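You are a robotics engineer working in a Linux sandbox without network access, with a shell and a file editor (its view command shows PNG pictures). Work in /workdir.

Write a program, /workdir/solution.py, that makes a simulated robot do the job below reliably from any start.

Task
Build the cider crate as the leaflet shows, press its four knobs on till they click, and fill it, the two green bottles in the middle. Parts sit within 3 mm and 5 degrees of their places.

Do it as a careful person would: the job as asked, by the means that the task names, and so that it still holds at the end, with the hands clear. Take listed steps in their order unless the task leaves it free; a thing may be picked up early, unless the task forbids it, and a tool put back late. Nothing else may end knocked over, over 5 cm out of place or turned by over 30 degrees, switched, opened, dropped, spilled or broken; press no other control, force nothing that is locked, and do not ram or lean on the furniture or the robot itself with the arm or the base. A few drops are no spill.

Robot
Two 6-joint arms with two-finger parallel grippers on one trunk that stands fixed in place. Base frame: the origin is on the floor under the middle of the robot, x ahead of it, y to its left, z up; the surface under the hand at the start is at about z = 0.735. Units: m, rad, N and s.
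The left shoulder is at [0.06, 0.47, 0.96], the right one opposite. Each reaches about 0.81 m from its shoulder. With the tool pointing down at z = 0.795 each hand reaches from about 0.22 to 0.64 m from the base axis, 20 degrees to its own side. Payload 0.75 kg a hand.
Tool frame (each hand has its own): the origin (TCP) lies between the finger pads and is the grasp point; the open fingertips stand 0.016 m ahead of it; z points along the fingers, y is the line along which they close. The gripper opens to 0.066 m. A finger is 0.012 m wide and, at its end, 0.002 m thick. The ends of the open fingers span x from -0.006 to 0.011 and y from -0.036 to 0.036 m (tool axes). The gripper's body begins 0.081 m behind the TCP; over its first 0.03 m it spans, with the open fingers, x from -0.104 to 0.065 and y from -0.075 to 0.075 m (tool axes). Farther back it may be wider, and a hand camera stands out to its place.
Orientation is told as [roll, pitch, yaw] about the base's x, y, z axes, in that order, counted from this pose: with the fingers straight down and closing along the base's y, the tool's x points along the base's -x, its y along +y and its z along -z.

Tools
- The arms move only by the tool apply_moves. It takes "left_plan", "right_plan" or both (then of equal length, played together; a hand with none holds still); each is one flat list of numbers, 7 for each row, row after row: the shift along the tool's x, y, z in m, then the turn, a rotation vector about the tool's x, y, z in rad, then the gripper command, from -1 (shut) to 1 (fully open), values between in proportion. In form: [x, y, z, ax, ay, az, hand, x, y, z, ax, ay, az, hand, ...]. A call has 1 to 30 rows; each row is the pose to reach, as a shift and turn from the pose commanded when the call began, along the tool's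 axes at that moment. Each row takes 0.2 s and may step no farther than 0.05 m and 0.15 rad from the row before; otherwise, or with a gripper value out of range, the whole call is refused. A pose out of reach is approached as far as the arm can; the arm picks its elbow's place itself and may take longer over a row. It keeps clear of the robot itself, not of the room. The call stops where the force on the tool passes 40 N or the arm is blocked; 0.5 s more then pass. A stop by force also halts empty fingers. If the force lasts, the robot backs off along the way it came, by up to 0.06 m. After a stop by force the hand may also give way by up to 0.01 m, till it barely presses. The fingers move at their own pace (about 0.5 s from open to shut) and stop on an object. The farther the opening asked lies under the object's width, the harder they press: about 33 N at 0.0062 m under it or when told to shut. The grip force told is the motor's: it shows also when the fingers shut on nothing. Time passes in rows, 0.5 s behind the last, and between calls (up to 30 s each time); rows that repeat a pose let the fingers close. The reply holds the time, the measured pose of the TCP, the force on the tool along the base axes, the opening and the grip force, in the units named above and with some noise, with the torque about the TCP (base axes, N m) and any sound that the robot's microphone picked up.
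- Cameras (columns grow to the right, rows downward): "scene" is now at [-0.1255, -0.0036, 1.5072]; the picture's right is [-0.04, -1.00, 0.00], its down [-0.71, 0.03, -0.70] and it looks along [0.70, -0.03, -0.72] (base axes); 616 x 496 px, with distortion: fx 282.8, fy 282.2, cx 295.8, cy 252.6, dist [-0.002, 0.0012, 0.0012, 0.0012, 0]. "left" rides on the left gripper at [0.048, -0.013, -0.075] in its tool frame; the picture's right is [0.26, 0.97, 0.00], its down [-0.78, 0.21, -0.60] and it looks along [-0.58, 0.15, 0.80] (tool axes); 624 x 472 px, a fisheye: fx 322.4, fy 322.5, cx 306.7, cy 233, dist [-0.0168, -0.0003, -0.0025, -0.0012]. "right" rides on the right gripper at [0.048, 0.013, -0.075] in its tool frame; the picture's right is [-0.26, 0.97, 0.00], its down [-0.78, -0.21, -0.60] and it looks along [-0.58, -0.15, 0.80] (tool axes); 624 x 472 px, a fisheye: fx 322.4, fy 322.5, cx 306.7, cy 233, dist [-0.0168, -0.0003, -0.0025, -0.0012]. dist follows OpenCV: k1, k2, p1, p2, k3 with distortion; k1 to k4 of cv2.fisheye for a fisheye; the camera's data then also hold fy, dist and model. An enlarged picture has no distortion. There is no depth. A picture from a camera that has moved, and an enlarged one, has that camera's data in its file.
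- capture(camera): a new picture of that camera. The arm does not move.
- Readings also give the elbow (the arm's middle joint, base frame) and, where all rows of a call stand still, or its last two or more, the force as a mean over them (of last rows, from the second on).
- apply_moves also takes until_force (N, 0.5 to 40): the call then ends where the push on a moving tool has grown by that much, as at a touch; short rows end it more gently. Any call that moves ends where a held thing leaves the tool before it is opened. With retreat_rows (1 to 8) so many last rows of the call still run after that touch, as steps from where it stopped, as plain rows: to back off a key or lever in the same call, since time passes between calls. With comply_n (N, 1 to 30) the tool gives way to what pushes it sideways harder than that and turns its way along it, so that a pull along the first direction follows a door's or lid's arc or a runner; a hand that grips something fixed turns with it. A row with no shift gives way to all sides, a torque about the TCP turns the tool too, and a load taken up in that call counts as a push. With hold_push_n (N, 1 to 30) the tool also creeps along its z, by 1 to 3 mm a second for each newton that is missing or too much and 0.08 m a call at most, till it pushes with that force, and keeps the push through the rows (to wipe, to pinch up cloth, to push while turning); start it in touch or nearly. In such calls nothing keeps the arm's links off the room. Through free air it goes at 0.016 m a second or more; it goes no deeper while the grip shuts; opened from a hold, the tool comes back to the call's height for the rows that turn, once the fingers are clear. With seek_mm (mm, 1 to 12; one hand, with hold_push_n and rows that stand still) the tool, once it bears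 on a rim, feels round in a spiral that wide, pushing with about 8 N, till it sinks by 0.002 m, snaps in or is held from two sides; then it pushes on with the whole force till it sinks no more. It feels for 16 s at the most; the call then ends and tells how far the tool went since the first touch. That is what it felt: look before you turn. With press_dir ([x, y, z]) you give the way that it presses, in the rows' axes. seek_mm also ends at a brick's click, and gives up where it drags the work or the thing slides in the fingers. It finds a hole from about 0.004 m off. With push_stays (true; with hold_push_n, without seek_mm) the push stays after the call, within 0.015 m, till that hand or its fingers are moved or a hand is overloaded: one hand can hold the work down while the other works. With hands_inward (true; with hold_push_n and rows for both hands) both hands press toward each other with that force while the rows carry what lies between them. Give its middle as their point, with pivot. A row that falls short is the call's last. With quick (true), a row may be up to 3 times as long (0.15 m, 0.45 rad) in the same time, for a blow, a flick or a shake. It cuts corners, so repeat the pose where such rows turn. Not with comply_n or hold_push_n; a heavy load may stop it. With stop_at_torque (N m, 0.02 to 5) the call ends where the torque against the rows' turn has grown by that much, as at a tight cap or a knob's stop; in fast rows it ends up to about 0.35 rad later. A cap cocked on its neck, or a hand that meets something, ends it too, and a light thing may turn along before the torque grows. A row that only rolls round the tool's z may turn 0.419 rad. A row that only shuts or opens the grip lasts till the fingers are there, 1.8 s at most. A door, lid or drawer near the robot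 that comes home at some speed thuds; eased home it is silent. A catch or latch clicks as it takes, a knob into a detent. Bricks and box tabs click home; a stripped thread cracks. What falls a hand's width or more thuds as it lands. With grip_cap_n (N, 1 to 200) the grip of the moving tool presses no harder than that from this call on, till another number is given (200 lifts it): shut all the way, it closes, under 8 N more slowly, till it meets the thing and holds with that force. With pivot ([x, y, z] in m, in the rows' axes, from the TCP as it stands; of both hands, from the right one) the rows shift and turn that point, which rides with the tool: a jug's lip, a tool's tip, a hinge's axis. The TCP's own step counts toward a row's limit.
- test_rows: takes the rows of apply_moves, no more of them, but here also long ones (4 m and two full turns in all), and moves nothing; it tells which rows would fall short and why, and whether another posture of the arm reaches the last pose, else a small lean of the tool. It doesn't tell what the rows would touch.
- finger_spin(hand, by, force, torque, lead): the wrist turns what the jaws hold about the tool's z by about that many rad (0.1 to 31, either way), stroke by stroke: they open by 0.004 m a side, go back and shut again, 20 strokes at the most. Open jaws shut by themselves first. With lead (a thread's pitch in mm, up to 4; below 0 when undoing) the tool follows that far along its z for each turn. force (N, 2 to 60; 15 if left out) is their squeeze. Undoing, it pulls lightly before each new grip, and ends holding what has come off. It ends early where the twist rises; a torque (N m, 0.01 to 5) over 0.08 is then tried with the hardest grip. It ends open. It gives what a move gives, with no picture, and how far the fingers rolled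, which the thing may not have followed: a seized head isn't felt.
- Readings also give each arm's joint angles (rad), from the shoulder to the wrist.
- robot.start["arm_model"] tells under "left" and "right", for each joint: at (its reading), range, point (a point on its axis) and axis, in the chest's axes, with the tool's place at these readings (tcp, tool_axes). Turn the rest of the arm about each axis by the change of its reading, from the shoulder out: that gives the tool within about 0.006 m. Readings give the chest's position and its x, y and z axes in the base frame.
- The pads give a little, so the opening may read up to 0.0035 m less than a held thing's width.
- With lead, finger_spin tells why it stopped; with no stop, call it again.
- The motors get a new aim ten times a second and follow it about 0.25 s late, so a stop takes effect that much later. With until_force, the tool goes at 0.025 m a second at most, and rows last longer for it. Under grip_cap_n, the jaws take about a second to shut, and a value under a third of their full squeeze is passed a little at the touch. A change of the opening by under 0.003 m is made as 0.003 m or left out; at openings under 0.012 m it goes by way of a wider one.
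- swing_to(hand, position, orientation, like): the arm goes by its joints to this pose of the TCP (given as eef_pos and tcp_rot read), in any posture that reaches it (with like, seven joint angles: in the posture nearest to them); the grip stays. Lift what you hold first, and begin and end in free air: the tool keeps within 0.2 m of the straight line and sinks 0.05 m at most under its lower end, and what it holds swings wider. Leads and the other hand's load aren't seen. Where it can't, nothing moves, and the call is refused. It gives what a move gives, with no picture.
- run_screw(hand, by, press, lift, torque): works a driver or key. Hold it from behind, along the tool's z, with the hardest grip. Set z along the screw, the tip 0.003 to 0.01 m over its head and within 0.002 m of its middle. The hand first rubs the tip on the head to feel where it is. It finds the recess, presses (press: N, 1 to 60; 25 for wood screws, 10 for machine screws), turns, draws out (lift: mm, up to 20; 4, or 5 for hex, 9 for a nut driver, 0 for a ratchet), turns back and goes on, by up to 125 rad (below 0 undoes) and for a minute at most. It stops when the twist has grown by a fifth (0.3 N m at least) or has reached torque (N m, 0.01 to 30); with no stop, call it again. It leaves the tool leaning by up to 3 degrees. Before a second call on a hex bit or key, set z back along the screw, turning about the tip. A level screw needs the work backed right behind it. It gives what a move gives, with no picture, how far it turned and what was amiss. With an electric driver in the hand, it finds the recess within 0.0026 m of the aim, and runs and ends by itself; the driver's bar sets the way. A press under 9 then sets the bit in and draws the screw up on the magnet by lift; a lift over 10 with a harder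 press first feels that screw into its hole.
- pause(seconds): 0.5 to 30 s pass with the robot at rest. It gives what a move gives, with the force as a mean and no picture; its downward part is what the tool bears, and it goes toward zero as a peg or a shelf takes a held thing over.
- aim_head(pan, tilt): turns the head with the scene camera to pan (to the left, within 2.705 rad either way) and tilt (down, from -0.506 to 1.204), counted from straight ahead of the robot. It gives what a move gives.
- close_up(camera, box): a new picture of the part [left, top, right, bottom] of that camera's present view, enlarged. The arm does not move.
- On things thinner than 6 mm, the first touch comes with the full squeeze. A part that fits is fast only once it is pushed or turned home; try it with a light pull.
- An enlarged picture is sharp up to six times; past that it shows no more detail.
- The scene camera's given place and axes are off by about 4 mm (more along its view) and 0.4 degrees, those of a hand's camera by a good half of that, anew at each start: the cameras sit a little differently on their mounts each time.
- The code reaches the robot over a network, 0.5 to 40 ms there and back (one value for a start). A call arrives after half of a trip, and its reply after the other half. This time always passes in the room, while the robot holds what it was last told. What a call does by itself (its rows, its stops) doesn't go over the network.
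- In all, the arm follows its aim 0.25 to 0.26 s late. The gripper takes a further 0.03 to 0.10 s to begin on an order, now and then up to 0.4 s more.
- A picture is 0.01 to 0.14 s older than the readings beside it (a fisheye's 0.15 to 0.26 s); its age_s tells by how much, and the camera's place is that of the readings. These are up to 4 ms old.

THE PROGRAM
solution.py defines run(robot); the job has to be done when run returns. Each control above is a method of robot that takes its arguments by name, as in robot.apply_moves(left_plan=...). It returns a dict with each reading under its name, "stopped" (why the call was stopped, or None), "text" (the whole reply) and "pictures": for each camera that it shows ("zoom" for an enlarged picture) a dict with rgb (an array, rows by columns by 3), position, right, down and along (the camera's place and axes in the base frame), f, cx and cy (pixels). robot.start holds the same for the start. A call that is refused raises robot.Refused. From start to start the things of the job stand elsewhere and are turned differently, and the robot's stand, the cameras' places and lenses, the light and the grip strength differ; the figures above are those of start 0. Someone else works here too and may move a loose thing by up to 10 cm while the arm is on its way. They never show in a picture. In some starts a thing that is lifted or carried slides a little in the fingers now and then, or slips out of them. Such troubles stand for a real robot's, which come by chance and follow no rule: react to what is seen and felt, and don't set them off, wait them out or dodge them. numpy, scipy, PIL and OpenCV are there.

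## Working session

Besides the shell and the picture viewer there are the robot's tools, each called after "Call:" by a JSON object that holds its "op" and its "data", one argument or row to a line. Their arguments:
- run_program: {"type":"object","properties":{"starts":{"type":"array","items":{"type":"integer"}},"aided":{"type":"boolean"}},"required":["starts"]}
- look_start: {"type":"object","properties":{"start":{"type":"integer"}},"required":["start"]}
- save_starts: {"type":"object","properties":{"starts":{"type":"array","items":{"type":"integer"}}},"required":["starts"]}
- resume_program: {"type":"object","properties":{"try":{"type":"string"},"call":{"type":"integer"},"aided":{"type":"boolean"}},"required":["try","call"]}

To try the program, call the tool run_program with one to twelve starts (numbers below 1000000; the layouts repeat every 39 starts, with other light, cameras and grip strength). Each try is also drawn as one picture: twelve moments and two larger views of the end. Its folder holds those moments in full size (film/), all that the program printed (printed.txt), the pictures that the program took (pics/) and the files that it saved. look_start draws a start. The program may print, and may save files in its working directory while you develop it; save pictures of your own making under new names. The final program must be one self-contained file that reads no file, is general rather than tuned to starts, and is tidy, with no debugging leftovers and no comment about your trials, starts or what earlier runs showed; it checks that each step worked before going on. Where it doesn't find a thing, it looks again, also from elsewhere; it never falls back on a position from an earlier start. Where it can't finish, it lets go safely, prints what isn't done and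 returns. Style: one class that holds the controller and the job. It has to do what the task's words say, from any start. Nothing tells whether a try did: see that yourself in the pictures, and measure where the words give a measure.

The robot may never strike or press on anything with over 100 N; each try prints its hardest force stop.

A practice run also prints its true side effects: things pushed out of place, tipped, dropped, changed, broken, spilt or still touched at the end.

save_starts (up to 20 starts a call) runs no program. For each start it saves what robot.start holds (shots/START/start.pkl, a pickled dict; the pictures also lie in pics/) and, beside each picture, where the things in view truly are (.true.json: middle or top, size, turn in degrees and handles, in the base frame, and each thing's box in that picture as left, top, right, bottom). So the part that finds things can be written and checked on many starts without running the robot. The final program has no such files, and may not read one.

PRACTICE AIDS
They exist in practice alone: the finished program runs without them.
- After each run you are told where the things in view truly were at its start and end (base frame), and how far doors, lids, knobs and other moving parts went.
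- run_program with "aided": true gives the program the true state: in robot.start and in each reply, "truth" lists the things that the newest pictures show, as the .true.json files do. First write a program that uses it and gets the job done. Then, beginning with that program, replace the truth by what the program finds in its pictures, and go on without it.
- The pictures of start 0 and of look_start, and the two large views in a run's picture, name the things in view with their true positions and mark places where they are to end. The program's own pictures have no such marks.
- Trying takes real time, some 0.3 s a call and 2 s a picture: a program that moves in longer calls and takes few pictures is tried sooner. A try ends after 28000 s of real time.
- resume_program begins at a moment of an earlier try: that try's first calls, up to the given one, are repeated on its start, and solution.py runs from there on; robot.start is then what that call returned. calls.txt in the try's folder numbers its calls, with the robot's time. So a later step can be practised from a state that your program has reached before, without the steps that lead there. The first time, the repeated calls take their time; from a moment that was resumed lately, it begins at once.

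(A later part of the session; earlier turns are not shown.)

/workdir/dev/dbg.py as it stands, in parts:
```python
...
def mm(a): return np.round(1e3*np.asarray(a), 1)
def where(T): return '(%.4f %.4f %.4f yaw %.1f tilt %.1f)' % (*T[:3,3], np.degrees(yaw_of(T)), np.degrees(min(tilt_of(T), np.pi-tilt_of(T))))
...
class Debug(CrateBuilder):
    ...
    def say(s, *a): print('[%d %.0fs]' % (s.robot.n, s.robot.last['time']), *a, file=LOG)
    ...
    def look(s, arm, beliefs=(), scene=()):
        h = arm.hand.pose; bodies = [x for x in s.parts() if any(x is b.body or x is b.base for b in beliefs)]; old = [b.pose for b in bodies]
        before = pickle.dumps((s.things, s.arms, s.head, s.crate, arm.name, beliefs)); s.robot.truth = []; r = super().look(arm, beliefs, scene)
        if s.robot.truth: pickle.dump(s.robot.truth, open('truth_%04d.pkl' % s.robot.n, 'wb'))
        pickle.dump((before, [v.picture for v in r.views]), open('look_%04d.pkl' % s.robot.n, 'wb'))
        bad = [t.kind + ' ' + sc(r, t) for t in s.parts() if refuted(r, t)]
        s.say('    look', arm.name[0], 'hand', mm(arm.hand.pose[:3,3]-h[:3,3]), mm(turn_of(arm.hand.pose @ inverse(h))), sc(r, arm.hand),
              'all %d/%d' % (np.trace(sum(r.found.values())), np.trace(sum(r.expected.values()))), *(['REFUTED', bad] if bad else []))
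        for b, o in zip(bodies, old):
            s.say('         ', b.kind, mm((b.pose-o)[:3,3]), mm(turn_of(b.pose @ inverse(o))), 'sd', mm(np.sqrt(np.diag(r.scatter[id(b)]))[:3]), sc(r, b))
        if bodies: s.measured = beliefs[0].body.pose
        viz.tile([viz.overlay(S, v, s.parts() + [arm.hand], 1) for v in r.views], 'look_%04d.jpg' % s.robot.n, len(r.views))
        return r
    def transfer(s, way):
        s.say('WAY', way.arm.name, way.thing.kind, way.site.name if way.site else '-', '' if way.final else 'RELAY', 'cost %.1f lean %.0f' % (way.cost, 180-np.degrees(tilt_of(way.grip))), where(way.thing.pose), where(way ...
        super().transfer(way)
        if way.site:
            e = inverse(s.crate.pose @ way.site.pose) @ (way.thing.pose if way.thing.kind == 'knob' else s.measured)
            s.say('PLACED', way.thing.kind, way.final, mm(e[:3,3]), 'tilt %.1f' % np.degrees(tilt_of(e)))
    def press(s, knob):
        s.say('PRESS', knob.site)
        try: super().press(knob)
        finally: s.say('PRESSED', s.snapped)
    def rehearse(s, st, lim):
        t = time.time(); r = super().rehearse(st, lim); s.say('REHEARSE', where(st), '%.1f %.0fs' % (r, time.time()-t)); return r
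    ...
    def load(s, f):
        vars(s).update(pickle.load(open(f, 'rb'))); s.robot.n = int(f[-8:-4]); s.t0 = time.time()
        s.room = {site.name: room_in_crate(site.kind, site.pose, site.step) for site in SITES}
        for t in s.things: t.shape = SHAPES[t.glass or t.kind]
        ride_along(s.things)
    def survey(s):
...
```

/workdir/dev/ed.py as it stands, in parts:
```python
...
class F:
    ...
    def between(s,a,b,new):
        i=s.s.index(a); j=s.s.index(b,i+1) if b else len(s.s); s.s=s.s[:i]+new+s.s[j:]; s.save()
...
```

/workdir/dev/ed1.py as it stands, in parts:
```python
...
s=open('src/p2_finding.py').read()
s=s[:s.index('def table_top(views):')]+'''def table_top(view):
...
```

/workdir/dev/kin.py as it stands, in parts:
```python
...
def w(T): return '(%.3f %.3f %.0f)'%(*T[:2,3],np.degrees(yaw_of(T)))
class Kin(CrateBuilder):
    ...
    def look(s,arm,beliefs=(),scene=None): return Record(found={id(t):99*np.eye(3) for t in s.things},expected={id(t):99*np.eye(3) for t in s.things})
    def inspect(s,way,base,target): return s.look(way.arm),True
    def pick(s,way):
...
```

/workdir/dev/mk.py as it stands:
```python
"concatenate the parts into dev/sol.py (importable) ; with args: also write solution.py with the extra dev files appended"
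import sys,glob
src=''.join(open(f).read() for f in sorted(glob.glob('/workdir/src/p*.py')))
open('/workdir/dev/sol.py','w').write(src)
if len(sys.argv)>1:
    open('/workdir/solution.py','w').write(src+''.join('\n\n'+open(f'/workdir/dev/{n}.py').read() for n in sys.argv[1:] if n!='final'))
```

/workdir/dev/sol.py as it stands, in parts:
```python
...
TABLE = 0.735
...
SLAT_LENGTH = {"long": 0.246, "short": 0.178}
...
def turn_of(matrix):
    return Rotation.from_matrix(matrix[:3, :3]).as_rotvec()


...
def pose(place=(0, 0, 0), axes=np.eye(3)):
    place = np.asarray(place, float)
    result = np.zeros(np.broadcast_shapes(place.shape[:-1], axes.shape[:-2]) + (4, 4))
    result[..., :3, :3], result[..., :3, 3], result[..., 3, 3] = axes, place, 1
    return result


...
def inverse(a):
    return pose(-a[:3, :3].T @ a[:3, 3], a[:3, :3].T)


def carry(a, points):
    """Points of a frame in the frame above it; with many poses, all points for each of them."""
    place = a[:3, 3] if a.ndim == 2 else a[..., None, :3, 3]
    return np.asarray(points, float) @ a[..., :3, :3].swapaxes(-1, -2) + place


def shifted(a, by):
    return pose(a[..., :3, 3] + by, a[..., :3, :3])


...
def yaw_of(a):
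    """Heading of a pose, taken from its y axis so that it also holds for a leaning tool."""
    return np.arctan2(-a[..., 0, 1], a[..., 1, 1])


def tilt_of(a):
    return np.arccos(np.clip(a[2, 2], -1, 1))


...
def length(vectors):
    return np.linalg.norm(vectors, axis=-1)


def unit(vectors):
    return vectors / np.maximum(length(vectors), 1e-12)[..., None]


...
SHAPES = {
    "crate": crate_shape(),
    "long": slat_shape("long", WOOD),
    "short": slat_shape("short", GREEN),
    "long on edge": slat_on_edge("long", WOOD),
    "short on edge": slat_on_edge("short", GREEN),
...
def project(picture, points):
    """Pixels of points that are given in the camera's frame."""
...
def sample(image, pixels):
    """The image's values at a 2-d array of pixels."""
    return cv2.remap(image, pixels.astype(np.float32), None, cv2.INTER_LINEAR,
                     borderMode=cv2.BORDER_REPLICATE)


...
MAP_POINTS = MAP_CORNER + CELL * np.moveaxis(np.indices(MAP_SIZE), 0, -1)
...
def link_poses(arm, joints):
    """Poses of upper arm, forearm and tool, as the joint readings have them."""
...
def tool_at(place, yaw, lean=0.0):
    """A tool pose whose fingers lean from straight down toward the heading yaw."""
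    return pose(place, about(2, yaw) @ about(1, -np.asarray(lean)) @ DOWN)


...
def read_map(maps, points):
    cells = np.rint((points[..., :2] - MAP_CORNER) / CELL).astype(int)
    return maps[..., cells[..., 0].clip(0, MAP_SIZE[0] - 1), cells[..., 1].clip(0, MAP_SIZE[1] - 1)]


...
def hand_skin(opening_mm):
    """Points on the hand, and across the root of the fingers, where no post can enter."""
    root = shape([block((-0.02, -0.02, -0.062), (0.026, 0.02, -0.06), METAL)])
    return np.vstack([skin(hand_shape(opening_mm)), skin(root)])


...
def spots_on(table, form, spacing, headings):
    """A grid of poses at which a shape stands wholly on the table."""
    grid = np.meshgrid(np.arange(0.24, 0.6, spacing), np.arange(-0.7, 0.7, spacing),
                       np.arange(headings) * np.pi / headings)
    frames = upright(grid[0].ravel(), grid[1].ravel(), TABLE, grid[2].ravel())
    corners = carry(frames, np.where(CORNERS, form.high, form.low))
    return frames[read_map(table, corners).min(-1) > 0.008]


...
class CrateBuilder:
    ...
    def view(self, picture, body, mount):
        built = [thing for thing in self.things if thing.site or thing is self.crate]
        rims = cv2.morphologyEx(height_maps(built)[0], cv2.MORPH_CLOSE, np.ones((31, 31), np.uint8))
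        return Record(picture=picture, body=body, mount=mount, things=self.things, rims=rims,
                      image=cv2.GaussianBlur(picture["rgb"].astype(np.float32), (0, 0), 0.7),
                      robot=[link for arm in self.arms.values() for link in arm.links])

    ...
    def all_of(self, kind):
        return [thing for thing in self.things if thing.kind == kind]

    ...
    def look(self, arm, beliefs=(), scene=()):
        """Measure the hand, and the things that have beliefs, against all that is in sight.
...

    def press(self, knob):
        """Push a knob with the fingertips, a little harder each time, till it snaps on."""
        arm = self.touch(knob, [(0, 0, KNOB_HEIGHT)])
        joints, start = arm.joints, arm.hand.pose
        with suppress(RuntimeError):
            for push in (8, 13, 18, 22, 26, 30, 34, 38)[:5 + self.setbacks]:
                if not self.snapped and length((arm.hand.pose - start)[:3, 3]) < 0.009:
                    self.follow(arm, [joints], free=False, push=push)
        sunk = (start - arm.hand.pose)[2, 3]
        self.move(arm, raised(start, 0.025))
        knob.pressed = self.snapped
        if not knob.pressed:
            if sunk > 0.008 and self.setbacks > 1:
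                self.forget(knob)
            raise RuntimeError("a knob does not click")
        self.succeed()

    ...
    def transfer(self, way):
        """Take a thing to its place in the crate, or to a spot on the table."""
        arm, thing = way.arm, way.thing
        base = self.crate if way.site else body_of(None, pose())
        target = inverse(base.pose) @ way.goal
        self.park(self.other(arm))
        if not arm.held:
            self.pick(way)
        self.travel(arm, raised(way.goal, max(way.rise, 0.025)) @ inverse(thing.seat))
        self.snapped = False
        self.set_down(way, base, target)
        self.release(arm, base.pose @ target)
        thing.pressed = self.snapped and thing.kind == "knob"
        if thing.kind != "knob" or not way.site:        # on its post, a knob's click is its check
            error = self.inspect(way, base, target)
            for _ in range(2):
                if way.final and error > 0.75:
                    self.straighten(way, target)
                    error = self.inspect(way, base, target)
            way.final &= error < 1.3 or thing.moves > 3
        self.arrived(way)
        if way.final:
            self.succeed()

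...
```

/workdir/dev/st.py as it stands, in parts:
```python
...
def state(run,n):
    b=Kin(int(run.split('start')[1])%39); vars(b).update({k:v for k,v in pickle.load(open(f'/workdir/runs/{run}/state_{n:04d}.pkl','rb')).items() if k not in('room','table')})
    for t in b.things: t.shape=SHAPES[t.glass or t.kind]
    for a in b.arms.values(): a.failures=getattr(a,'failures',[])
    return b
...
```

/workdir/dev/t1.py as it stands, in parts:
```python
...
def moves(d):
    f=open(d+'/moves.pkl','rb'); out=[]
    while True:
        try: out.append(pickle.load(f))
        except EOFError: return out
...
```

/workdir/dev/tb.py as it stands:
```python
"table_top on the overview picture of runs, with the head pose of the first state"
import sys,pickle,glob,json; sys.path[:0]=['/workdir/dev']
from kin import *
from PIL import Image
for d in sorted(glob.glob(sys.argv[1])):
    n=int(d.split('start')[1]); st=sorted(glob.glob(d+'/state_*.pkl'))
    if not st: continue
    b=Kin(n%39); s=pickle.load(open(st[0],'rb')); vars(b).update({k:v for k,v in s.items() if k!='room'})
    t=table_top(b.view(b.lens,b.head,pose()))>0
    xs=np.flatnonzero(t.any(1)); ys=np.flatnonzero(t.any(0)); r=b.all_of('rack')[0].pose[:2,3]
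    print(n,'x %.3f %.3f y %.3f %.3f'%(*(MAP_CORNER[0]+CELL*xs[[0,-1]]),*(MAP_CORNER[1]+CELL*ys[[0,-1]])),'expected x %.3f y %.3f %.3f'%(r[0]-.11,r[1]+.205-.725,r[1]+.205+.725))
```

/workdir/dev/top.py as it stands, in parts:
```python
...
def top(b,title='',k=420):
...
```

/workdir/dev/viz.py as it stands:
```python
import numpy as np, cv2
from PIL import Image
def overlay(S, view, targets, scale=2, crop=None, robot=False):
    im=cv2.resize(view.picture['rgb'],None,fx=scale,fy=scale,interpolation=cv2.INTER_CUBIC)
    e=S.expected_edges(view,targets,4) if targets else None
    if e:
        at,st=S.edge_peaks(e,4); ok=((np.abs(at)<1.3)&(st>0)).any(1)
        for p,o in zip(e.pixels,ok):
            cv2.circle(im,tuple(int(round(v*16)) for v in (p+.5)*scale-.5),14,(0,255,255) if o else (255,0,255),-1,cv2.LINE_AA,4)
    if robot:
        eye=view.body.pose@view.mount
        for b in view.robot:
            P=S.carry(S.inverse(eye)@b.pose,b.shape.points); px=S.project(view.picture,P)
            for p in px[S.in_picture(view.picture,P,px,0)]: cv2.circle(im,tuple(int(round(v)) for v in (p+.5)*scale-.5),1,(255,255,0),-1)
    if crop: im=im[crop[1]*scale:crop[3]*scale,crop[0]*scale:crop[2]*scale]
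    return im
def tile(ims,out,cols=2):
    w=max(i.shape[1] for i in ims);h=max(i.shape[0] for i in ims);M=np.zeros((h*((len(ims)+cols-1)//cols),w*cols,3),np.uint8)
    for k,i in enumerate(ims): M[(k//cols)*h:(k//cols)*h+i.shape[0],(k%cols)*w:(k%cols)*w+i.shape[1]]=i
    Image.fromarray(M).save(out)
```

```bash
cd /workdir; export OMP_NUM_THREADS=1; cat > dev/tb2.py <<'E'
import sys,pickle,glob,json; sys.path[:0]=['/workdir/dev']
from kin import *
for d in sorted(glob.glob(sys.argv[1])):
    n=int(d.split('start')[1]); st=sorted(glob.glob(d+'/state_*.pkl'))
    b=Kin(n%39); s=pickle.load(open(st[0],'rb')); vars(b).update({k:v for k,v in s.items() if k!='room'})
    v=b.view(b.lens,b.head,pose()); r=b.all_of('rack')[0].pose[:2,3]; x0=r[0]-.11
    X,Y=np.meshgrid(x0+np.arange(-.03,.021,.005),np.arange(-.5,.5,.01),indexing='ij')
    px=project(v.picture,carry(inverse(b.head.pose),np.dstack([X,Y,0*X+TABLE]))); c=sample(v.image,px)
    m=np.median(c,1); print(n,'%.3f'%x0,' '.join('%3d/%3d'%(a[0],a[1]) for a in m))
E
python dev/tb2.py 'runs/02[78]_*'
```

```text
1 0.234  67/ 71  67/ 71  67/ 71  67/ 71  69/ 69  65/ 54  77/ 52 114/ 76 127/ 86 126/ 84 126/ 82
16 0.236  61/ 62  61/ 62  61/ 62  61/ 62  63/ 62  45/ 36  49/ 27 104/ 69 117/ 74 116/ 73 115/ 74
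34 0.330  56/ 41  57/ 42  65/ 44  81/ 50  87/ 52  93/ 55 110/ 71 134/ 92 139/ 96 139/ 96 139/ 94
5 0.280  51/ 36  51/ 36  52/ 35  60/ 38  68/ 41  69/ 40  89/ 56 121/ 83 123/ 82 119/ 79 114/ 77
41 0.229  63/ 70  63/ 70  63/ 70  63/ 70  65/ 69  60/ 52  59/ 42 105/ 72 123/ 84 125/ 85 126/ 85
43 0.230  68/ 70  68/ 70  68/ 70  68/ 71  70/ 69  66/ 46  66/ 41 109/ 71 120/ 78 114/ 74 111/ 72
49 0.228  69/ 77  69/ 77  69/ 78  70/ 78  68/ 72  30/ 21  79/ 54 133/ 94 131/ 91 129/ 90 127/ 88
50 0.229  61/ 67  61/ 68  61/ 67  63/ 67  63/ 61  63/ 49  90/ 60 110/ 76 119/ 79 117/ 79 114/ 79
55 0.235  57/ 61  57/ 62  57/ 62  58/ 62  60/ 59  56/ 43  76/ 49 107/ 72 110/ 74 109/ 74 110/ 74
57 0.237  70/ 70  70/ 71  71/ 71  71/ 71  72/ 67  68/ 49  93/ 58 124/ 79 133/ 84 130/ 82 127/ 78
61 0.289  53/ 37  50/ 34  48/ 32  50/ 30  53/ 28  53/ 26  77/ 45 128/ 89 129/ 88 124/ 83 121/ 80
62 0.242  70/ 76  70/ 76  71/ 77  71/ 77  74/ 76  74/ 62  82/ 55 125/ 85 143/ 98 144/ 97 143/ 96
66 0.285  62/ 46  62/ 47  65/ 47  77/ 53  84/ 55  88/ 55 113/ 76 135/ 96 147/104 141/101 136/ 98
72 0.232  75/ 74  76/ 75  76/ 75  77/ 75  79/ 71  62/ 45  82/ 46 124/ 79 131/ 83 130/ 82 127/ 79
73 0.331  42/ 30  43/ 31  46/ 31  60/ 37  61/ 35  66/ 37  87/ 54 118/ 80 130/ 89 129/ 88 128/ 86
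76 0.279  55/ 36  51/ 33  50/ 31  54/ 33  53/ 30  51/ 25  67/ 34 134/ 92 142/ 96 140/ 94 136/ 92
```

```bash
cd /workdir; export OMP_NUM_THREADS=1; for th in 88 94; do sed -i -E "s/\(blueness > -0.15\) & \(level > [0-9]+\)/(blueness > -0.15) \& (level > $th)/" src/p2_finding.py; python dev/mk.py; python dev/tb.py 'runs/02[78]_*' | awk '{printf "%s:%d,%d,%d,%d ", $1, 1000*($3-$10), 1000*($4-$10-.7), 1000*($6-$12), 1000*($7-$13)}'; echo; done
```

```text
1:1,-75,3,1 16:2,-135,3,1 34:-10,-125,4,4 5:0,-71,5,1 41:3,-86,2,0 43:2,-19,3,-1 49:0,-117,3,1 50:-1,-150,4,2 55:1,-119,4,-2 57:1,-88,4,2 61:1,-12,2,-2 62:2,-107,2,0 66:-3,-54,5,3 72:2,-87,2,2 73:-3,-20,2,2 76:1,-19,2,0 
1:1,-133,3,1 16:2,-171,3,1 34:-4,-147,4,2 5:0,-120,5,1 41:3,-158,4,0 43:2,-109,3,-1 49:2,-169,5,1 50:-1,-188,4,2 55:1,-168,4,-2 57:1,-134,4,0 61:1,-112,4,-2 62:2,-159,2,0 66:1,-131,5,3 72:2,-143,2,2 73:1,-167,2,2 76:1,-125,2,0 
```

```bash
cd /workdir; export OMP_NUM_THREADS=1; sed -i -E "s/\(blueness > -0.15\) & \(level > [0-9]+\)/(blueness > -0.15) \& (level > 78)/" src/p2_finding.py
python - <<'E'
import sys; sys.path.insert(0,'/workdir/dev'); from ed import *
f=F('src/p4_kit.py')
f.rep('''    """A grid of poses at which a shape stands wholly on the table."""''','''    """A grid of poses at which a shape stands wholly on the table, and its middle well inside."""''')
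f.rep('''    return frames[read_map(table, corners).min(-1) > 0.008]''','''    return frames[(read_map(table, corners).min(-1) > 0.004) & (read_map(table, frames[:, :3, 3]) > 0.04)]''')
f=F('src/p5_job.py')
f.rep('''            way.final &= error < 1.3 or thing.moves > 3
''','''            way.final &= error < 1.3 or thing.moves > 3
            if way.final and thing.kind in SLAT_LENGTH:     # its posts hold it truer than it is seen
                thing.pose = base.pose @ target
''')
f=F('dev/kin.py')
f.rep("def inspect(s,way,base,target): return s.look(way.arm),True","""def inspect(s,way,base,target): return 0
    def measure_held(s,arm,bases): pass
    def drag(s,t):
        a=min(s.arms.values(),key=lambda a:length(a.shoulder-t.pose[:3,3])); s.log.append('DRAG'+t.kind+w(t.pose)); t.pose=shifted(t.pose,.06*unit((a.shoulder-t.pose[:3,3])*(1,1,0))); s.station=None""")
f=F('dev/dbg.py')
f.between("    def transfer(s, way):","    def press(",'''    def transfer(s, way):
        s.say('WAY', way.arm.name, way.thing.kind, way.site.name if way.site else '-', '' if way.final else 'RELAY', 'cost %.1f lean %.0f' % (way.cost, 180-np.degrees(tilt_of(way.grip))), where(way.thing.pose), where(way.goal))
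        super().transfer(way)
        if way.site: s.say('PLACED', way.thing.kind, way.final)
    def inspect(s, way, base, target):
        r = super().inspect(way, base, target); e = inverse(base.pose @ target) @ way.thing.pose
        s.say('INSPECT', way.thing.kind, '%.2f' % r, mm(e[:3,3]), np.degrees(turn_of(e))); return r
    def straighten(s, way, target): s.say('STRAIGHTEN'); super().straighten(way, target)
    def drag(s, t):
        p = t.pose; s.say('DRAG', t.kind, t.on_edge, where(p)); super().drag(t); s.say('DRAGGED', t.on_edge, where(t.pose), any(t is o for o in s.things))
''')
f.rep('''        if bodies: s.measured = beliefs[0].body.pose
''','')
f.rep('''        for t in s.things: t.shape = SHAPES[t.glass or t.kind]
''','''        for t in s.things: t.on_edge = getattr(t, 'on_edge', False); t.shape = SHAPES[(t.glass or t.kind) + ' on edge' * t.on_edge]
        for a in s.arms.values(): a.failures = getattr(a, 'failures', [])
''')
f=F('dev/st.py')
f.rep("for t in b.things: t.shape=SHAPES[t.glass or t.kind]","for t in b.things: t.on_edge=getattr(t,'on_edge',False); t.shape=SHAPES[(t.glass or t.kind)+' on edge'*t.on_edge]")
E
python dev/mk.py
python - <<'E'
import sys,pickle; sys.path[:0]=['/workdir/dev']
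from sol import *
for n in range(39):
    L,table=pickle.load(open(f'/workdir/lay/{n}.pkl','rb')); r=[P for k,g,P in L if k=='rack'][0][:2,3]
    X,Y=MAP_POINTS[...,0]-(r[0]-.11),MAP_POINTS[...,1]-r[1]-.205
    t=np.minimum(np.minimum(X,.7-X),.725-abs(Y)).clip(0)
    pickle.dump((L,t.astype(np.float16)),open(f'/workdir/lay/{n}.pkl','wb'))
E
time python dev/kin.py 0 34 | cut -c1-1200
```

```text
0 24s 31 worst 6.7 {(0.330 0.020 90)=1722 2s} {(0.474 -0.574 165)=2004 0s} {(0.456 -0.592 15)=48 6s} {(0.438 -0.628 0)=45 5s} CRATE>42:6.7(0.518 0.027 -96)(0.438 -0.628 180)~slide di>12:0.5 di>12:0.6 SHORT<30:5.4(0.532 0.209 180)(0.465 -0.050 90) sh>20:2.7 SHORT<30:5.6(0.599 0.431 -79)(0.465 -0.050 -90) sh>20:2.8 lo>0:0.4 lo>20:0.9 SHORT<0:3.2(0.516 0.262 -179)(0.340 0.075 60) sh>10:0.5 SHORT<0:3.1(0.520 0.313 180)(0.340 0.075 60) sh>10:0.5 LONG<0:2.6(0.352 0.312 -75)(0.340 0.000 -120) lo>0:0.0 LONG<0:2.9(0.274 0.272 -93)(0.315 0.000 -120) lo>0:0.0 kn>0:0.4 kn>0:0.3 kn>12:0.7 kn>0:0.8 bo>0:0.0 bo>0:0.0 bo>0:0.0 bo>20:0.2 bo>10:0.0 bo>30:0.4
34 21s 0 worst 0.0 {(0.456 -0.520 105)=2000 0s} {(0.474 -0.538 0)=2000 0s} {(0.474 -0.574 0)=2000 0s} {(0.492 -0.520 150)=2000 0s} {(0.510 -0.556 0)=2000 0s} {(0.510 -0.520 0)=2000 0s} {(0.456 -0.484 105)=2004 0s} {(0.474 -0.520 75)=2048 1s} {(0.492 -0.520 105)=2031 1s} {(0.438 -0.448 90)=2010 1s} {(0.528 -0.520 150)=2004 0s} {(0.492 -0.466 120)=2034 1s} {(0.492 -0.484 165)=2034 1s} {(0.528 -0.466 120)=2034 1s} {(0.492 -0.448 150)=2037 1s} {(0.528 -0.484 165)=2034 1s} {(0.438 -0.412 90)=2016 2s} {(0.438 -0.376 90)=2016 2s} {(0.474 -0.430 105)=2009 2s} {(0.613 0.122 -1)=2065 1s} {(0.528 0.632 0)=2036 1s} {(0.492 0.632 15)=2038 1s} {(0.564 0.650 15)=2037 1s} {(0.492 0.650 165)=2036 1s} {(0.528 0.668 0)=2036 1s} {(0.492 0.614 150)=2000 0s} {(0.564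 0.632 165)=2000 0s} {(0.582 0.110 75)=2023 1s} {(0.582 0.074 90)=2023 1s} {(0.582 0.056 15)=2018 1s} FAIL there is no way to bring a divider to its place divider
real	0m45.585s
user	0m44.111s
sys	0m0.233s
```

```bash
cd /workdir; export OMP_NUM_THREADS=1; cat dev/top.py; (time dev/kall) 2>&1 | cut -c1-150
```

```text
import sys; sys.path[:0]=['/workdir/dev']
from kin import *
import viz
COL=dict(crate=(230,200,140),long=(255,220,120),short=(60,200,120),divider=(255,255,255),knob=(255,255,0),bottle=(200,90,40),rack=(120,80,50),leaflet=(180,180,220))
def top(b,title='',k=420):
    W,H=int(1.45*k),int(.72*k); im=np.zeros((H,W,3),np.uint8); px=lambda P:np.stack([(0.725-P[...,1])*k,(0.87-P[...,0])*k],-1)
    yy,xx=np.indices((H,W)); P=np.stack([.87-yy/k,.725-xx/k],-1); im[read_map(b.table,P)>0]=(90,50,50)
    for a in b.arms.values():
        for r in (.59,.72): cv2.circle(im,tuple(px(a.shoulder).astype(int).tolist()),int(r*k),(70,110,200),1)
    for t in sorted(b.things,key=lambda t:t.pose[2,3]):
        for s in solids(t.shape):
            h=cv2.convexHull(np.rint(px(carry(t.pose,s))*16).astype(np.int32)); c=(40,220,40) if t.glass=='green' else COL[t.kind]
            cv2.fillConvexPoly(im,h,c,shift=4); 
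            if t.kind=='crate': cv2.polylines(im,[h],True,(0,0,0),1,shift=4)
    cv2.putText(im,title,(5,20),0,.7,(255,255,255),2); return im
if __name__=='__main__':
    ims=[]
    for n in map(int,sys.argv[1:]):
        b=Kin(n); ims.append(top(b,str(n))); k=0
        try:
            while b.open_sites() and k<32: b.advance(); k+=1
        except RuntimeError as e: pass
        ims.append(top(b))
    viz.tile(ims,'/workdir/v/a.jpg',2)
Still running in the background as job /tmp/bash_jobs.1000/a46e5fe10c41 (pid 8964).
```

```bash
tail -44 /tmp/bash_jobs.1000/a46e5fe10c41/stdout | cut -c1-130
```

```text
    viz.tile(ims,'/workdir/v/a.jpg',2)
0 29s 31 worst 6.7 ['1722', '2004', '48', '45']  slide 
1 25s 30 worst 3.8 ['1719', '1727', '1729', '44']   @@
2 23s 30 worst 10.5 ['1329', '60', '1720', '1721']   
3 23s 29 worst 4.3 ['1718', '1726', '41', '1719']   @@
4 23s 35 worst 9.6 ['2009', '2009', '2005', '2005', '2009', '2012', '2012', '2009', '80']  slideslide @@@@@@
5 32s 33 worst 8.0 ['2028', '63', '63', '2078']  slideslide 
6 40s 31 worst 6.0 ['58', '47', '47', '48']  slideslide 
7 26s 32 worst 5.0 ['2011', '2011', '2011', '2011', '2010', '2028', '2017', '2014', '2011', '2034', '2011', '54']   @@@@@
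8 129s 17 worst 6.0 ['2005', '2000', '2005', '2000', '2022', '1204', '2008', '2009', '2000', '1210', '1208', '2016', '1157', '1158
9 37s 32 worst 6.3 ['54', '54', '56', '1729']  slide 
10 22s 29 worst 6.6 ['2007', '2007', '2007', '2007', '2007', '2007', '2007', '2007', '2007', '2007', '2007', '2007', '2007', '2007
11 20s 32 worst 7.0 ['2004', '59', '2007', '2014']  slide @@@@@
12 29s 31 worst 4.8 ['59', '1718', '43', '44']  slide 
13 29s 31 worst 8.8 ['2027', '61', '2016', '63']  slideslide 
14 31s 32 worst 5.0 ['2009', '2015', '2009', '2009', '2009', '2009', '2018', '2012', '2125', '2012', '2029', '2012', '2018', '2016
15 30s 31 worst 8.8 ['1721', '50', '50', '1722']  slideslide 
16 46s 32 worst 6.2 ['2011', '2121', '2011', '2004', '2101', '2020', '2014', '2014', '2025', '2007', '2011', '2007', '2014', '2014
17 32s 30 worst 5.7 ['2000', '46', '45', '45']   
18 30s 31 worst 9.9 ['1329', '68', '1715', '48']  slide 
19 23s 30 worst 6.0 ['41', '42', '1715', '1715']   
20 32s 30 worst 5.2 ['41', '1716', '41', '1342']  slide 
21 26s 30 worst 5.8 ['45', '45', '1730', '646']   @@
22 31s 33 worst 10.0 ['77', '70', '2016', '2016']  slideslideslide @@@@@@
23 21s 34 worst 8.2 ['2010', '2010', '2010', '2010', '2010', '2010', '72']  slide @@@@@@
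24 29s 31 worst 7.4 ['68', '1722', '1726', '57']  slide @@
25 23s 32 worst 8.5 ['2012', '2012', '1722', '2000', '2000', '2009', '2012', '2000', '67']  slideslideslide @@@@@
26 27s 33 worst 4.7 ['2012', '2012', '2012', '2012', '2029', '2012', '2012', '2012', '2013', '2012', '2012', '57']   @@@@@@
27 34s 31 worst 6.4 ['1719', '50', '51', '51']  slideslide 
28 30s 29 worst 5.6 ['57', '1718', '1720', '43']  slide @@
29 36s 31 worst 7.1 ['53', '2003', '53', '56']  slide 
30 26s 33 worst 6.6 ['2016', '2010', '2010', '2010', '2030', '2030', '2013', '66']  slide @@@@@@
31 125s 12 worst 5.3 ['1137', '1139', '1717', '1718', '1139', '1142', '1136', '1140', '1136', '1720', '1143', '1141', '1717', '172
32 32s 31 worst 6.6 ['66', '54', '54', '2010']  slide 
33 43s 16 worst 13.6 ['2007', '2013', '2014', '2000', '2007', '2013', '2007', '2007', '1188', '2007', '2007', '2013', '2017', '201
34 23s 0 worst 0.0 ['2000', '2000', '2000', '2000', '2000', '2000', '2004', '2048', '2031', '2010', '2004', '2034', '2034', '2034'
35 26s 32 worst 6.0 ['2010', '2102', '2010', '2102', '2010', '2102', '2014', '2010', '2014', '67']  slideslide @@@@
36 23s 31 worst 4.1 ['47', '2004', '2004', '2010']   @@@@
37 50s 6 worst 12.4 ['1819', '1815', '1819', '1818', '1728', '1819', '2000', '1822', '2003', '2003', '1836', '2000', '1822', '1832
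38 34s 29 worst 4.4 ['55', '1718', '41', '41']  slide @@

real	11m28.957s
user	21m34.228s
sys	0m2.471s
```

```bash
cd /workdir; export OMP_NUM_THREADS=1; grep -E '^(8|31|33|37|10|14|16) ' v/k1.txt v/k2.txt | sed -E 's/\{[^}]*\}//g; s/ +/ /g' | cut -c1-700; python - <<'E'
import sys; sys.path[:0]=['/workdir/dev']
from top import *
viz.tile([top(Kin(n),str(n)) for n in (8,31,33,34,37,10)],'/workdir/v/a.jpg',2)
E
```

```text
v/k1.txt:8 129s 17 worst 6.0 CRATE>42:6.0(0.447 0.097 -96)(0.330 -0.484 90)~slide di>0:0.6 di>0:0.6 SHORT<20:4.8(0.510 0.307 178)(0.415 0.000 90) sh>0:1.8 SHORT<10:4.8(0.510 0.362 -178)(0.415 0.000 90) sh>0:2.8 lo>20:1.6 LONG<0:4.1(0.350 0.434 -95)(0.340 0.100 -90) lo>0:4.9 SHORT<0:3.4(0.516 0.445 -14)(0.365 0.050 30) sh>10:0.8 SHORT<10:3.8(0.612 0.560 -148)(0.365 0.050 -150) sh>10:1.0 LONG<10:4.0(0.284 0.426 -86)(0.365 0.075 60) lo>20:0.4 BOTTLE>10:3.4(0.476 -0.335 0)(0.590 -0.400 -0) FAIL there is no way to bring a long to its place long
v/k1.txt:10 22s 29 worst 6.6 LONG<0:3.4(0.355 0.024 -96)(0.590 0.500 60) LONG>0:3.6(0.297 0.023 -88)(0.390 -0.500 180) SHORT>30:4.8(0.418 0.052 -86)(0.590 -0.500 -150) CRATE<42:6.6(0.550 0.018 -90)(0.330 0.020 -90)~slide di>12:0.5 di>24:1.1 sh<10:0.9 sh>10:1.6 lo<10:0.4 lo>0:1.5 sh<0:0.5 SHORT<0:4.8(0.443 0.486 -13)(0.590 0.500 60) sh<30:3.1!0.584 lo<0:0.0 lo<10:1.3 kn>42:2.1 kn>24:1.0 kn>12:0.6 kn>42:1.9 bo>52:2.2 bo>38:0.7 bo>20:0.3 bo>52:6.1~slide bo>10:0.0 bo>30:0.4
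v/k1.txt:14 31s 32 worst 5.0 LONG<0:3.2(0.368 0.120 -88)(0.390 0.600 -60) LONG<0:3.4(0.297 0.125 -90)(0.565 0.650 -30) CRATE<24:1.2(0.499 0.092 89)(0.384 0.110 150) di>24:1.1 di>24:1.2 sh<10:0.9 sh<0:4.1!0.590 lo<0:0.1 lo<0:0.1 sh<0:0.5 sh<20:2.6 lo<0:0.1 lo<10:0.4 @KNOB>24:3.0 kn<0:0.6 @KNOB>24:3.1 kn<12:0.7 kn>24:0.8 kn>24:1.3 @BOTTLE>45:4.8 bo<0:0.0 @BOTTLE>45:5.0 bo<20:0.2 @BOTTLE>45:4.8 bo<0:0.0 bo>45:2.2 bo>52:2.1 bo>52:3.4
v/k1.txt:16 46s 32 worst 6.2 LONG<0:4.1(0.402 0.088 -86)(0.390 0.625 30) LONG>20:5.4(0.277 0.093 -84)(0.440 -0.450 120) CRATE<35:2.2(0.545 0.096 -84)(0.420 0.092 -0) di>24:1.0 di<24:2.4 sh<10:0.9 sh<0:3.9!0.586 lo<0:0.1 lo<20:1.0 sh<0:0.5 sh<20:0.9 lo<0:0.2 lo>30:0.8 @KNOB>12:2.7 kn<12:0.7 kn>42:1.7 kn>34:2.8 kn>12:0.4 @BOTTLE>38:3.8 bo<20:0.2 @BOTTLE>38:3.7 bo<0:0.0 @BOTTLE>38:4.1 bo<30:0.6 @BOTTLE>45:6.2 bo<0:0.0 bo>52:2.6 bo>45:4.0~slide
v/k2.txt:31 125s 12 worst 5.3 LONG>0:3.4(0.295 -0.049 -82)(0.390 -0.575 180) LONG>10:3.5(0.363 0.017 -91)(0.590 -0.600 -150) CRATE>35:3.0(0.515 -0.029 78)(0.402 -0.016 30) di>12:0.6 di>24:2.4 sh<0:3.8 sh<20:5.3 lo<0:0.1 lo>0:0.2 sh<10:0.5 sh<30:1.6 lo>0:0.1 FAIL there is no way to bring a long to its place long
v/k2.txt:33 43s 16 worst 13.6 LONG<0:3.1(0.356 0.110 -86)(0.390 0.625 30) LONG>20:13.6(0.283 0.090 -82)(0.565 -0.400 -120) CRATE<24:1.8(0.549 0.145 89)(0.402 0.164 165) di<24:2.2 di>36:3.8 sh<10:0.9 sh<0:1.3 lo<0:0.1 lo<0:0.1 sh<0:0.5 sh<20:2.5 lo<0:2.0 BOTTLE>10:3.8(0.537 -0.289 -0)(0.290 0.000 -0) BOTTLE>30:5.6(0.450 -0.310 -0)(0.440 -0.025 -0) BOTTLE<38:8.8(0.440 -0.025 -0)(0.540 0.400 -0) BOTTLE<10:6.9(0.290 0.000 -0)(0.315 0.425 45) FAIL there is no way to bring a long to its place long
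v/k2.txt:37 50s 6 worst 12.4 LONG>0:3.1(0.359 -0.032 -69)(0.440 -0.525 -120) LONG>20:3.4(0.456 -0.023 -91)(0.565 -0.575 -150) CRATE>42:12.4(0.600 -0.059 86)(0.456 -0.034 -30)!0.585~slide di>12:0.5 di>12:0.6 sh<10:0.9 FAIL there is no way to bring a short to its place short
```

View /workdir/v/a.jpg

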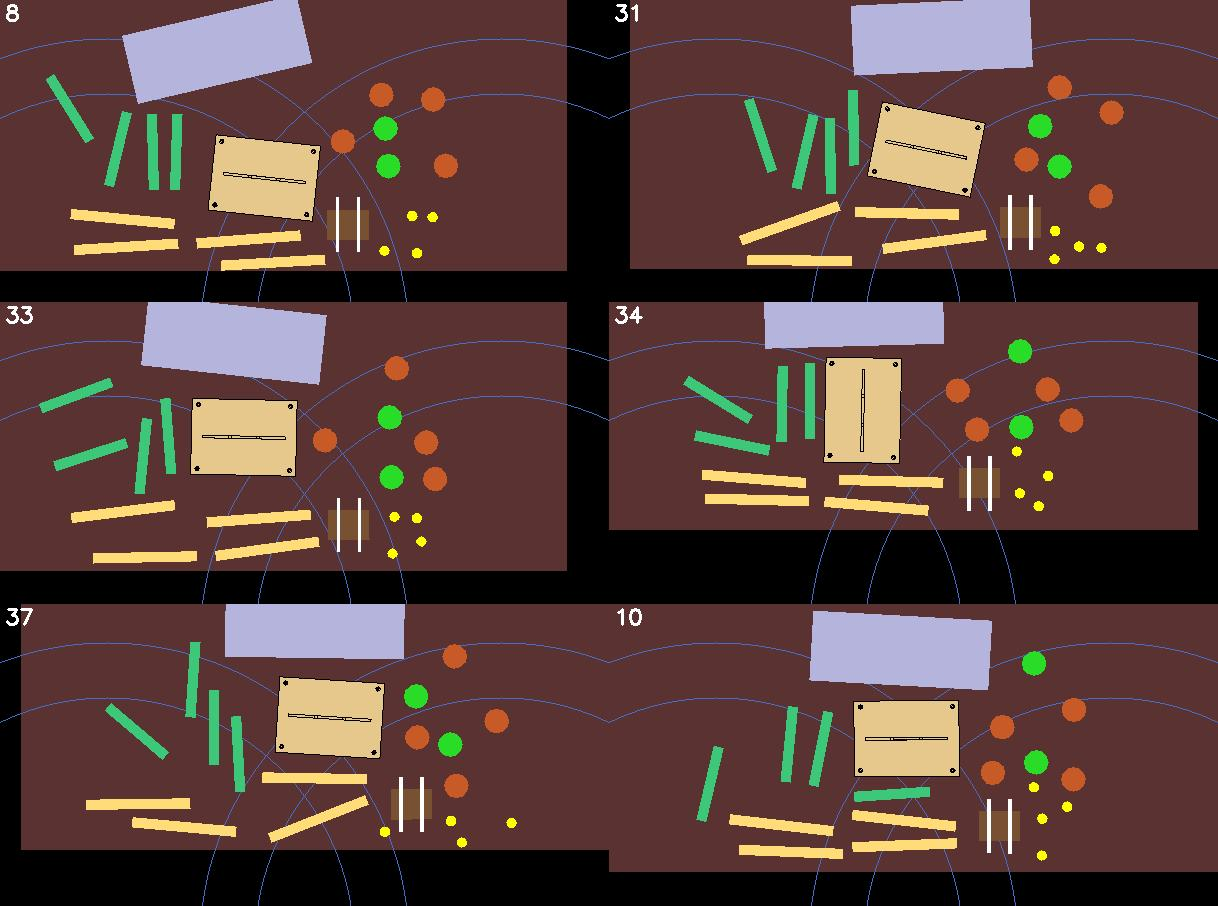

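```bash
cd /workdir; cat dev/x8.py; for d in runs/029_start0 runs/030_start34; do echo $d; cat $d/printed.txt | cut -c1-220 | head -40; done; python - <<'E'
import sys,pickle; sys.path[:0]=['/workdir/dev']
from sol import *
for n in range(39):
    L,table=pickle.load(open(f'/workdir/lay/{n}.pkl','rb')); P=min((P for k,g,P in L if k=='long'),key=lambda P:P[0,3]); print(n,'%.3f %.3f %.0f'%(*P[:2,3],np.degrees(yaw_of(P))),end=' | ')
E
```

```text
def run(robot):
    b=CrateBuilder(robot); a=b.arms['right']
    b.swing(a, tool_at((0.3,-0.245,0.95),-0.6,0.87))
    for z in (0.85,0.80,0.78,0.76):
        r=b.send(a,[tool_at((0.27,-0.245,z),-0.6,0.87)]); print(z,{k:v for k,v in r.items() if k not in('pictures','text') and not k.startswith('left')}.keys() if z==.85 else '', a.reading[:3,3].round(4)); print([l for l in r['text'].split('\n') if not l.startswith(('left','right','chest'))])
    r=b.send(a,[tool_at((0.3,-0.245,0.95),-0.6,0.87)]); print(a.reading[:3,3].round(4))
    b.swing(a, tool_at((0.3,-0.245,0.95),-0.6,0.87)); print(a.reading[:3,3].round(4))
    for x in (0.6,0.66,0.72):
        r=b.send(a,[tool_at((x,-0.245,0.95),0,0)]); print(x, a.reading[:3,3].round(4)); print([l for l in r['text'].split('\n') if not l.startswith(('left','right','chest'))])
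    r=b.send(a,[tool_at((0.3,-0.245,0.95),-0.6,0.87)]); print(a.reading[:3,3].round(4))
runs/029_start0
236
runs/030_start34
0.85 dict_keys(['stopped', 'time', 'right_eef_pos', 'right_tcp_rot', 'right_contact_force', 'right_torque', 'right_opening', 'right_gripper_force', 'right_joint angles', 'right_elbow', "right joints allow a turn about th
['time: 3.2', 'head pan, tilt: [0.007, 0.731]']
0.8  [ 0.2693 -0.2477  0.8015]
['time: 4.1', 'head pan, tilt: [0.007, 0.731]']
0.78  [ 0.2694 -0.2476  0.8011]
['time: 4.8', 'head pan, tilt: [0.007, 0.731]']
0.76  [ 0.2694 -0.2476  0.8011]
['time: 5.5', 'head pan, tilt: [0.007, 0.731]']
[ 0.2987 -0.2468  0.9834]
[ 0.2984 -0.245   0.9492]
0.6 [ 0.5915 -0.2473  0.9431]
['time: 10.3', 'head pan, tilt: [0.007, 0.731]']
0.66 [ 0.5904 -0.2478  0.9396]
['time: 11.0', 'head pan, tilt: [0.007, 0.731]']
0.72 [ 0.5913 -0.2473  0.9413]
['time: 11.7', 'head pan, tilt: [0.007, 0.731]']
[ 0.1727 -0.2416  0.9382]
0 0.274 0.272 -93 | 1 0.296 -0.007 -80 | 2 0.288 0.289 -94 | 3 0.271 -0.005 -80 | 4 0.274 0.375 -90 | 5 0.321 0.026 -94 | 6 0.263 0.294 -92 | 7 0.291 0.205 -97 | 8 0.246 0.076 -87 | 9 0.327 0.245 -92 | 10 0.281 0.293 -92 | 11 0.276 0.089 -89 | 12 0.286 0.033 -93 | 13 0.262 0.218 -87 | 14 0.297 0.125 -90 | 15 0.282 0.070 -85 | 16 0.277 0.093 -84 | 17 0.278 -0.036 -86 | 18 0.277 -0.003 -84 | 19 0.278 0.166 -92 | 20 0.278 -0.051 -92 | 21 0.294 0.061 -94 | 22 0.331 0.160 -83 | 23 0.298 0.118 -95 | 24 0.297 0.031 -98 | 25 0.338 0.370 -90 | 26 0.288 0.139 -95 | 27 0.318 0.238 -85 | 28 0.274 0.019 -92 | 29 0.276 0.301 -84 | 30 0.268 0.382 -91 | 31 0.251 0.272 -91 | 32 0.297 -0.007 -89 | 33 0.263 0.381 -89 | 34 0.385 0.090 -95 | 35 0.325 0.144 -98 | 36 0.283 0.332 -87 | 37 0.340 0.288 -95 | 38 0.284 -0.016 -98 | 
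```

```bash
cd /workdir; export OMP_NUM_THREADS=1; python - <<'E'
import sys,pickle,glob,re; sys.path[:0]=['/workdir/dev']
from kin import *
np.set_printoptions(precision=3,suppress=True,linewidth=200)
b=Kin(0)
# probe pose: how does my hand model lie to the platform there?
T=tool_at((0.2694,-0.2476,0.8011),-0.6,0.87); P=carry(T,hand_skin(66)); Q=P[P[:,0]<.2]; print('probe lowest over platform',Q[Q[:,2].argmin()], 'fingers',T[:3,3])
for x in (.17,.18,.19,.2,.21,.22): Q=P[P[:,0]<x]; print(x,Q[:,2].min().round(3),end='; ')
print()
# all reached poses in live runs: least height of hand points for x below some values
R=[]
for d in sorted(glob.glob('/workdir/runs/02[78]_*')):
    f=open(d+'/moves.pkl','rb')
    while 1:
        try: m=pickle.load(f)
        except EOFError: break
        a=b.arms[m['arm']]; T=link_poses(a,m['q'])[2]; A=link_poses(a,m['aims'][-1])[2]
        if T[0,3]<.36 and T[2,3]<.86:
            P=carry(T,hand_skin(36)); z=[P[P[:,0]<x,2].min(initial=1) for x in (.17,.18,.19,.2,.21,.22)]
            if z[3]<.86: R.append((z[3],d[-7:],m['n'],np.round(z,3),T[:3,3].round(3),'lean %.0f'%(180-np.degrees(tilt_of(T))),'short %.1f'%(1e3*(T-A)[2,3])))
seen=set()
for r in sorted(R,key=lambda r:r[0]):
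    k=(r[1],r[2]//15)
    if k not in seen: seen.add(k); print(*r[1:])
E
```

```text
probe lowest over platform [ 0.176 -0.22   0.793] fingers [ 0.269 -0.248  0.801]
0.17 0.8; 0.18 0.793; 0.19 0.793; 0.2 0.793; 0.21 0.793; 0.22 0.793; 
start72 425 [0.82  0.82  0.814 0.798 0.784 0.783] [ 0.262 -0.211  0.78 ] lean 43 short 23.0
start72 411 [0.833 0.825 0.825 0.804 0.796 0.789] [ 0.265 -0.215  0.788] lean 45 short 12.1
start66 243 [1.    0.838 0.838 0.805 0.8   0.796] [ 0.259 -0.037  0.762] lean 4 short -7.9
start55 190 [0.843 0.843 0.818 0.805 0.802 0.779] [0.247 0.024 0.77 ] lean 11 short -4.0
start62 503 [0.917 0.908 0.89  0.806 0.79  0.774] [ 0.314 -0.212  0.759] lean 36 short -3.1
start72 451 [0.829 0.829 0.819 0.808 0.794 0.794] [ 0.26  -0.207  0.79 ] lean 43 short 26.5
start72 195 [1.    0.842 0.842 0.809 0.801 0.794] [0.251 0.038 0.769] lean 12 short -2.5
_start1 190 [1.    0.842 0.842 0.809 0.801 0.794] [ 0.251 -0.041  0.768] lean 10 short -6.5
start72 194 [1.    0.842 0.842 0.809 0.802 0.794] [0.251 0.039 0.769] lean 11 short -1.9
start16 186 [1.    0.845 0.834 0.811 0.801 0.784] [0.249 0.026 0.767] lean 2 short -2.7
start72 491 [0.834 0.834 0.828 0.813 0.798 0.798] [ 0.262 -0.21   0.795] lean 43 short 20.0
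start72 465 [0.836 0.836 0.827 0.815 0.8   0.8  ] [ 0.261 -0.213  0.798] lean 44 short 21.6
start72 438 [0.838 0.838 0.832 0.817 0.802 0.802] [ 0.262 -0.215  0.801] lean 44 short 20.2
start72 387 [1.    1.    0.829 0.819 0.796 0.788] [0.259 0.377 0.756] lean 9 short 1.2
start43 513 [0.823 0.822 0.822 0.821 0.817 0.8  ] [ 0.248 -0.286  0.802] lean 33 short 20.6
start43 509 [0.823 0.823 0.822 0.822 0.818 0.806] [ 0.249 -0.284  0.803] lean 33 short -0.1
start72 124 [0.936 0.927 0.842 0.826 0.81  0.81 ] [ 0.303 -0.082  0.795] lean 35 short -3.2
start43 535 [0.832 0.831 0.831 0.826 0.814 0.801] [ 0.241 -0.301  0.81 ] lean 32 short 42.2
start66 239 [1.    0.853 0.853 0.828 0.814 0.81 ] [ 0.26  -0.038  0.777] lean 4 short -4.2
start43 579 [0.834 0.834 0.833 0.828 0.811 0.799] [ 0.238 -0.295  0.812] lean 32 short 43.7
start16 21 [1.    1.    0.831 0.831 0.797 0.79 ] [0.266 0.085 0.754] lean 3 short -1.1
start43 380 [1.    1.    1.    0.832 0.832 0.806] [0.274 0.383 0.757] lean 10 short 0.1
start34 200 [1.    1.    0.848 0.832 0.825 0.801] [0.269 0.079 0.768] lean 17 short -4.0
start50 118 [0.933 0.924 0.848 0.832 0.817 0.809] [ 0.308 -0.13   0.797] lean 37 short -1.4
start43 140 [0.943 0.925 0.841 0.832 0.816 0.808] [ 0.305 -0.083  0.792] lean 35 short -2.2
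start55 21 [1.    1.    0.832 0.832 0.798 0.793] [0.267 0.085 0.754] lean 2 short -4.6
start62 129 [0.933 0.924 0.84  0.832 0.817 0.809] [ 0.308 -0.077  0.798] lean 38 short -2.9
start43 191 [1.    1.    0.845 0.834 0.811 0.802] [0.257 0.047 0.769] lean 9 short -2.3
_start5 185 [1.    1.    0.845 0.834 0.811 0.803] [ 0.256 -0.062  0.77 ] lean 12 short -7.8
start57 247 [1.    1.    1.    0.836 0.836 0.801] [ 0.27  -0.001  0.754] lean 1 short -7.5
start62 186 [1.    1.    0.842 0.837 0.809 0.802] [0.257 0.029 0.769] lean 13 short -4.3
_start1 540 [1.    1.    1.    0.839 0.835 0.804] [ 0.266 -0.457  0.755] lean 12 short -0.3
_start1 539 [1.    1.    1.    0.84  0.835 0.804] [ 0.266 -0.457  0.755] lean 12 short -0.1
start34 259 [1.    1.    0.864 0.841 0.831 0.808] [ 0.274 -0.009  0.766] lean 4 short -5.6
start34 191 [1.    1.    1.    0.841 0.841 0.808] [ 0.275 -0.01   0.765] lean 4 short -6.3
start50 172 [1.    1.    0.842 0.842 0.808 0.801] [0.261 0.042 0.767] lean 10 short -1.6
start76 580 [0.975 0.955 0.861 0.844 0.827 0.827] [0.299 0.109 0.805] lean 31 short -0.5
start61 176 [1.    1.    1.    0.844 0.828 0.805] [0.266 0.087 0.768] lean 8 short -2.9
start61 244 [1.    1.    0.845 0.845 0.811 0.803] [0.259 0.085 0.769] lean 9 short -0.7
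start61 186 [1.    1.    0.847 0.847 0.813 0.805] [0.262 0.084 0.77 ] lean 7 short -2.0
start55 327 [1.    0.882 0.871 0.848 0.838 0.833] [0.251 0.093 0.805] lean 3 short -4.2
start16 312 [1.    0.882 0.871 0.848 0.838 0.822] [0.249 0.041 0.804] lean 2 short -3.2
_start1 321 [1.    0.884 0.884 0.849 0.841 0.833] [0.251 0.033 0.803] lean 1 short -3.6
start72 315 [1.    0.884 0.867 0.849 0.839 0.823] [0.248 0.111 0.805] lean 1 short -1.0
start72 313 [1.    0.884 0.867 0.849 0.839 0.823] [0.248 0.111 0.805] lean 1 short -1.3
start66 334 [1.    0.878 0.875 0.853 0.839 0.833] [ 0.258 -0.056  0.801] lean 6 short -4.7
```

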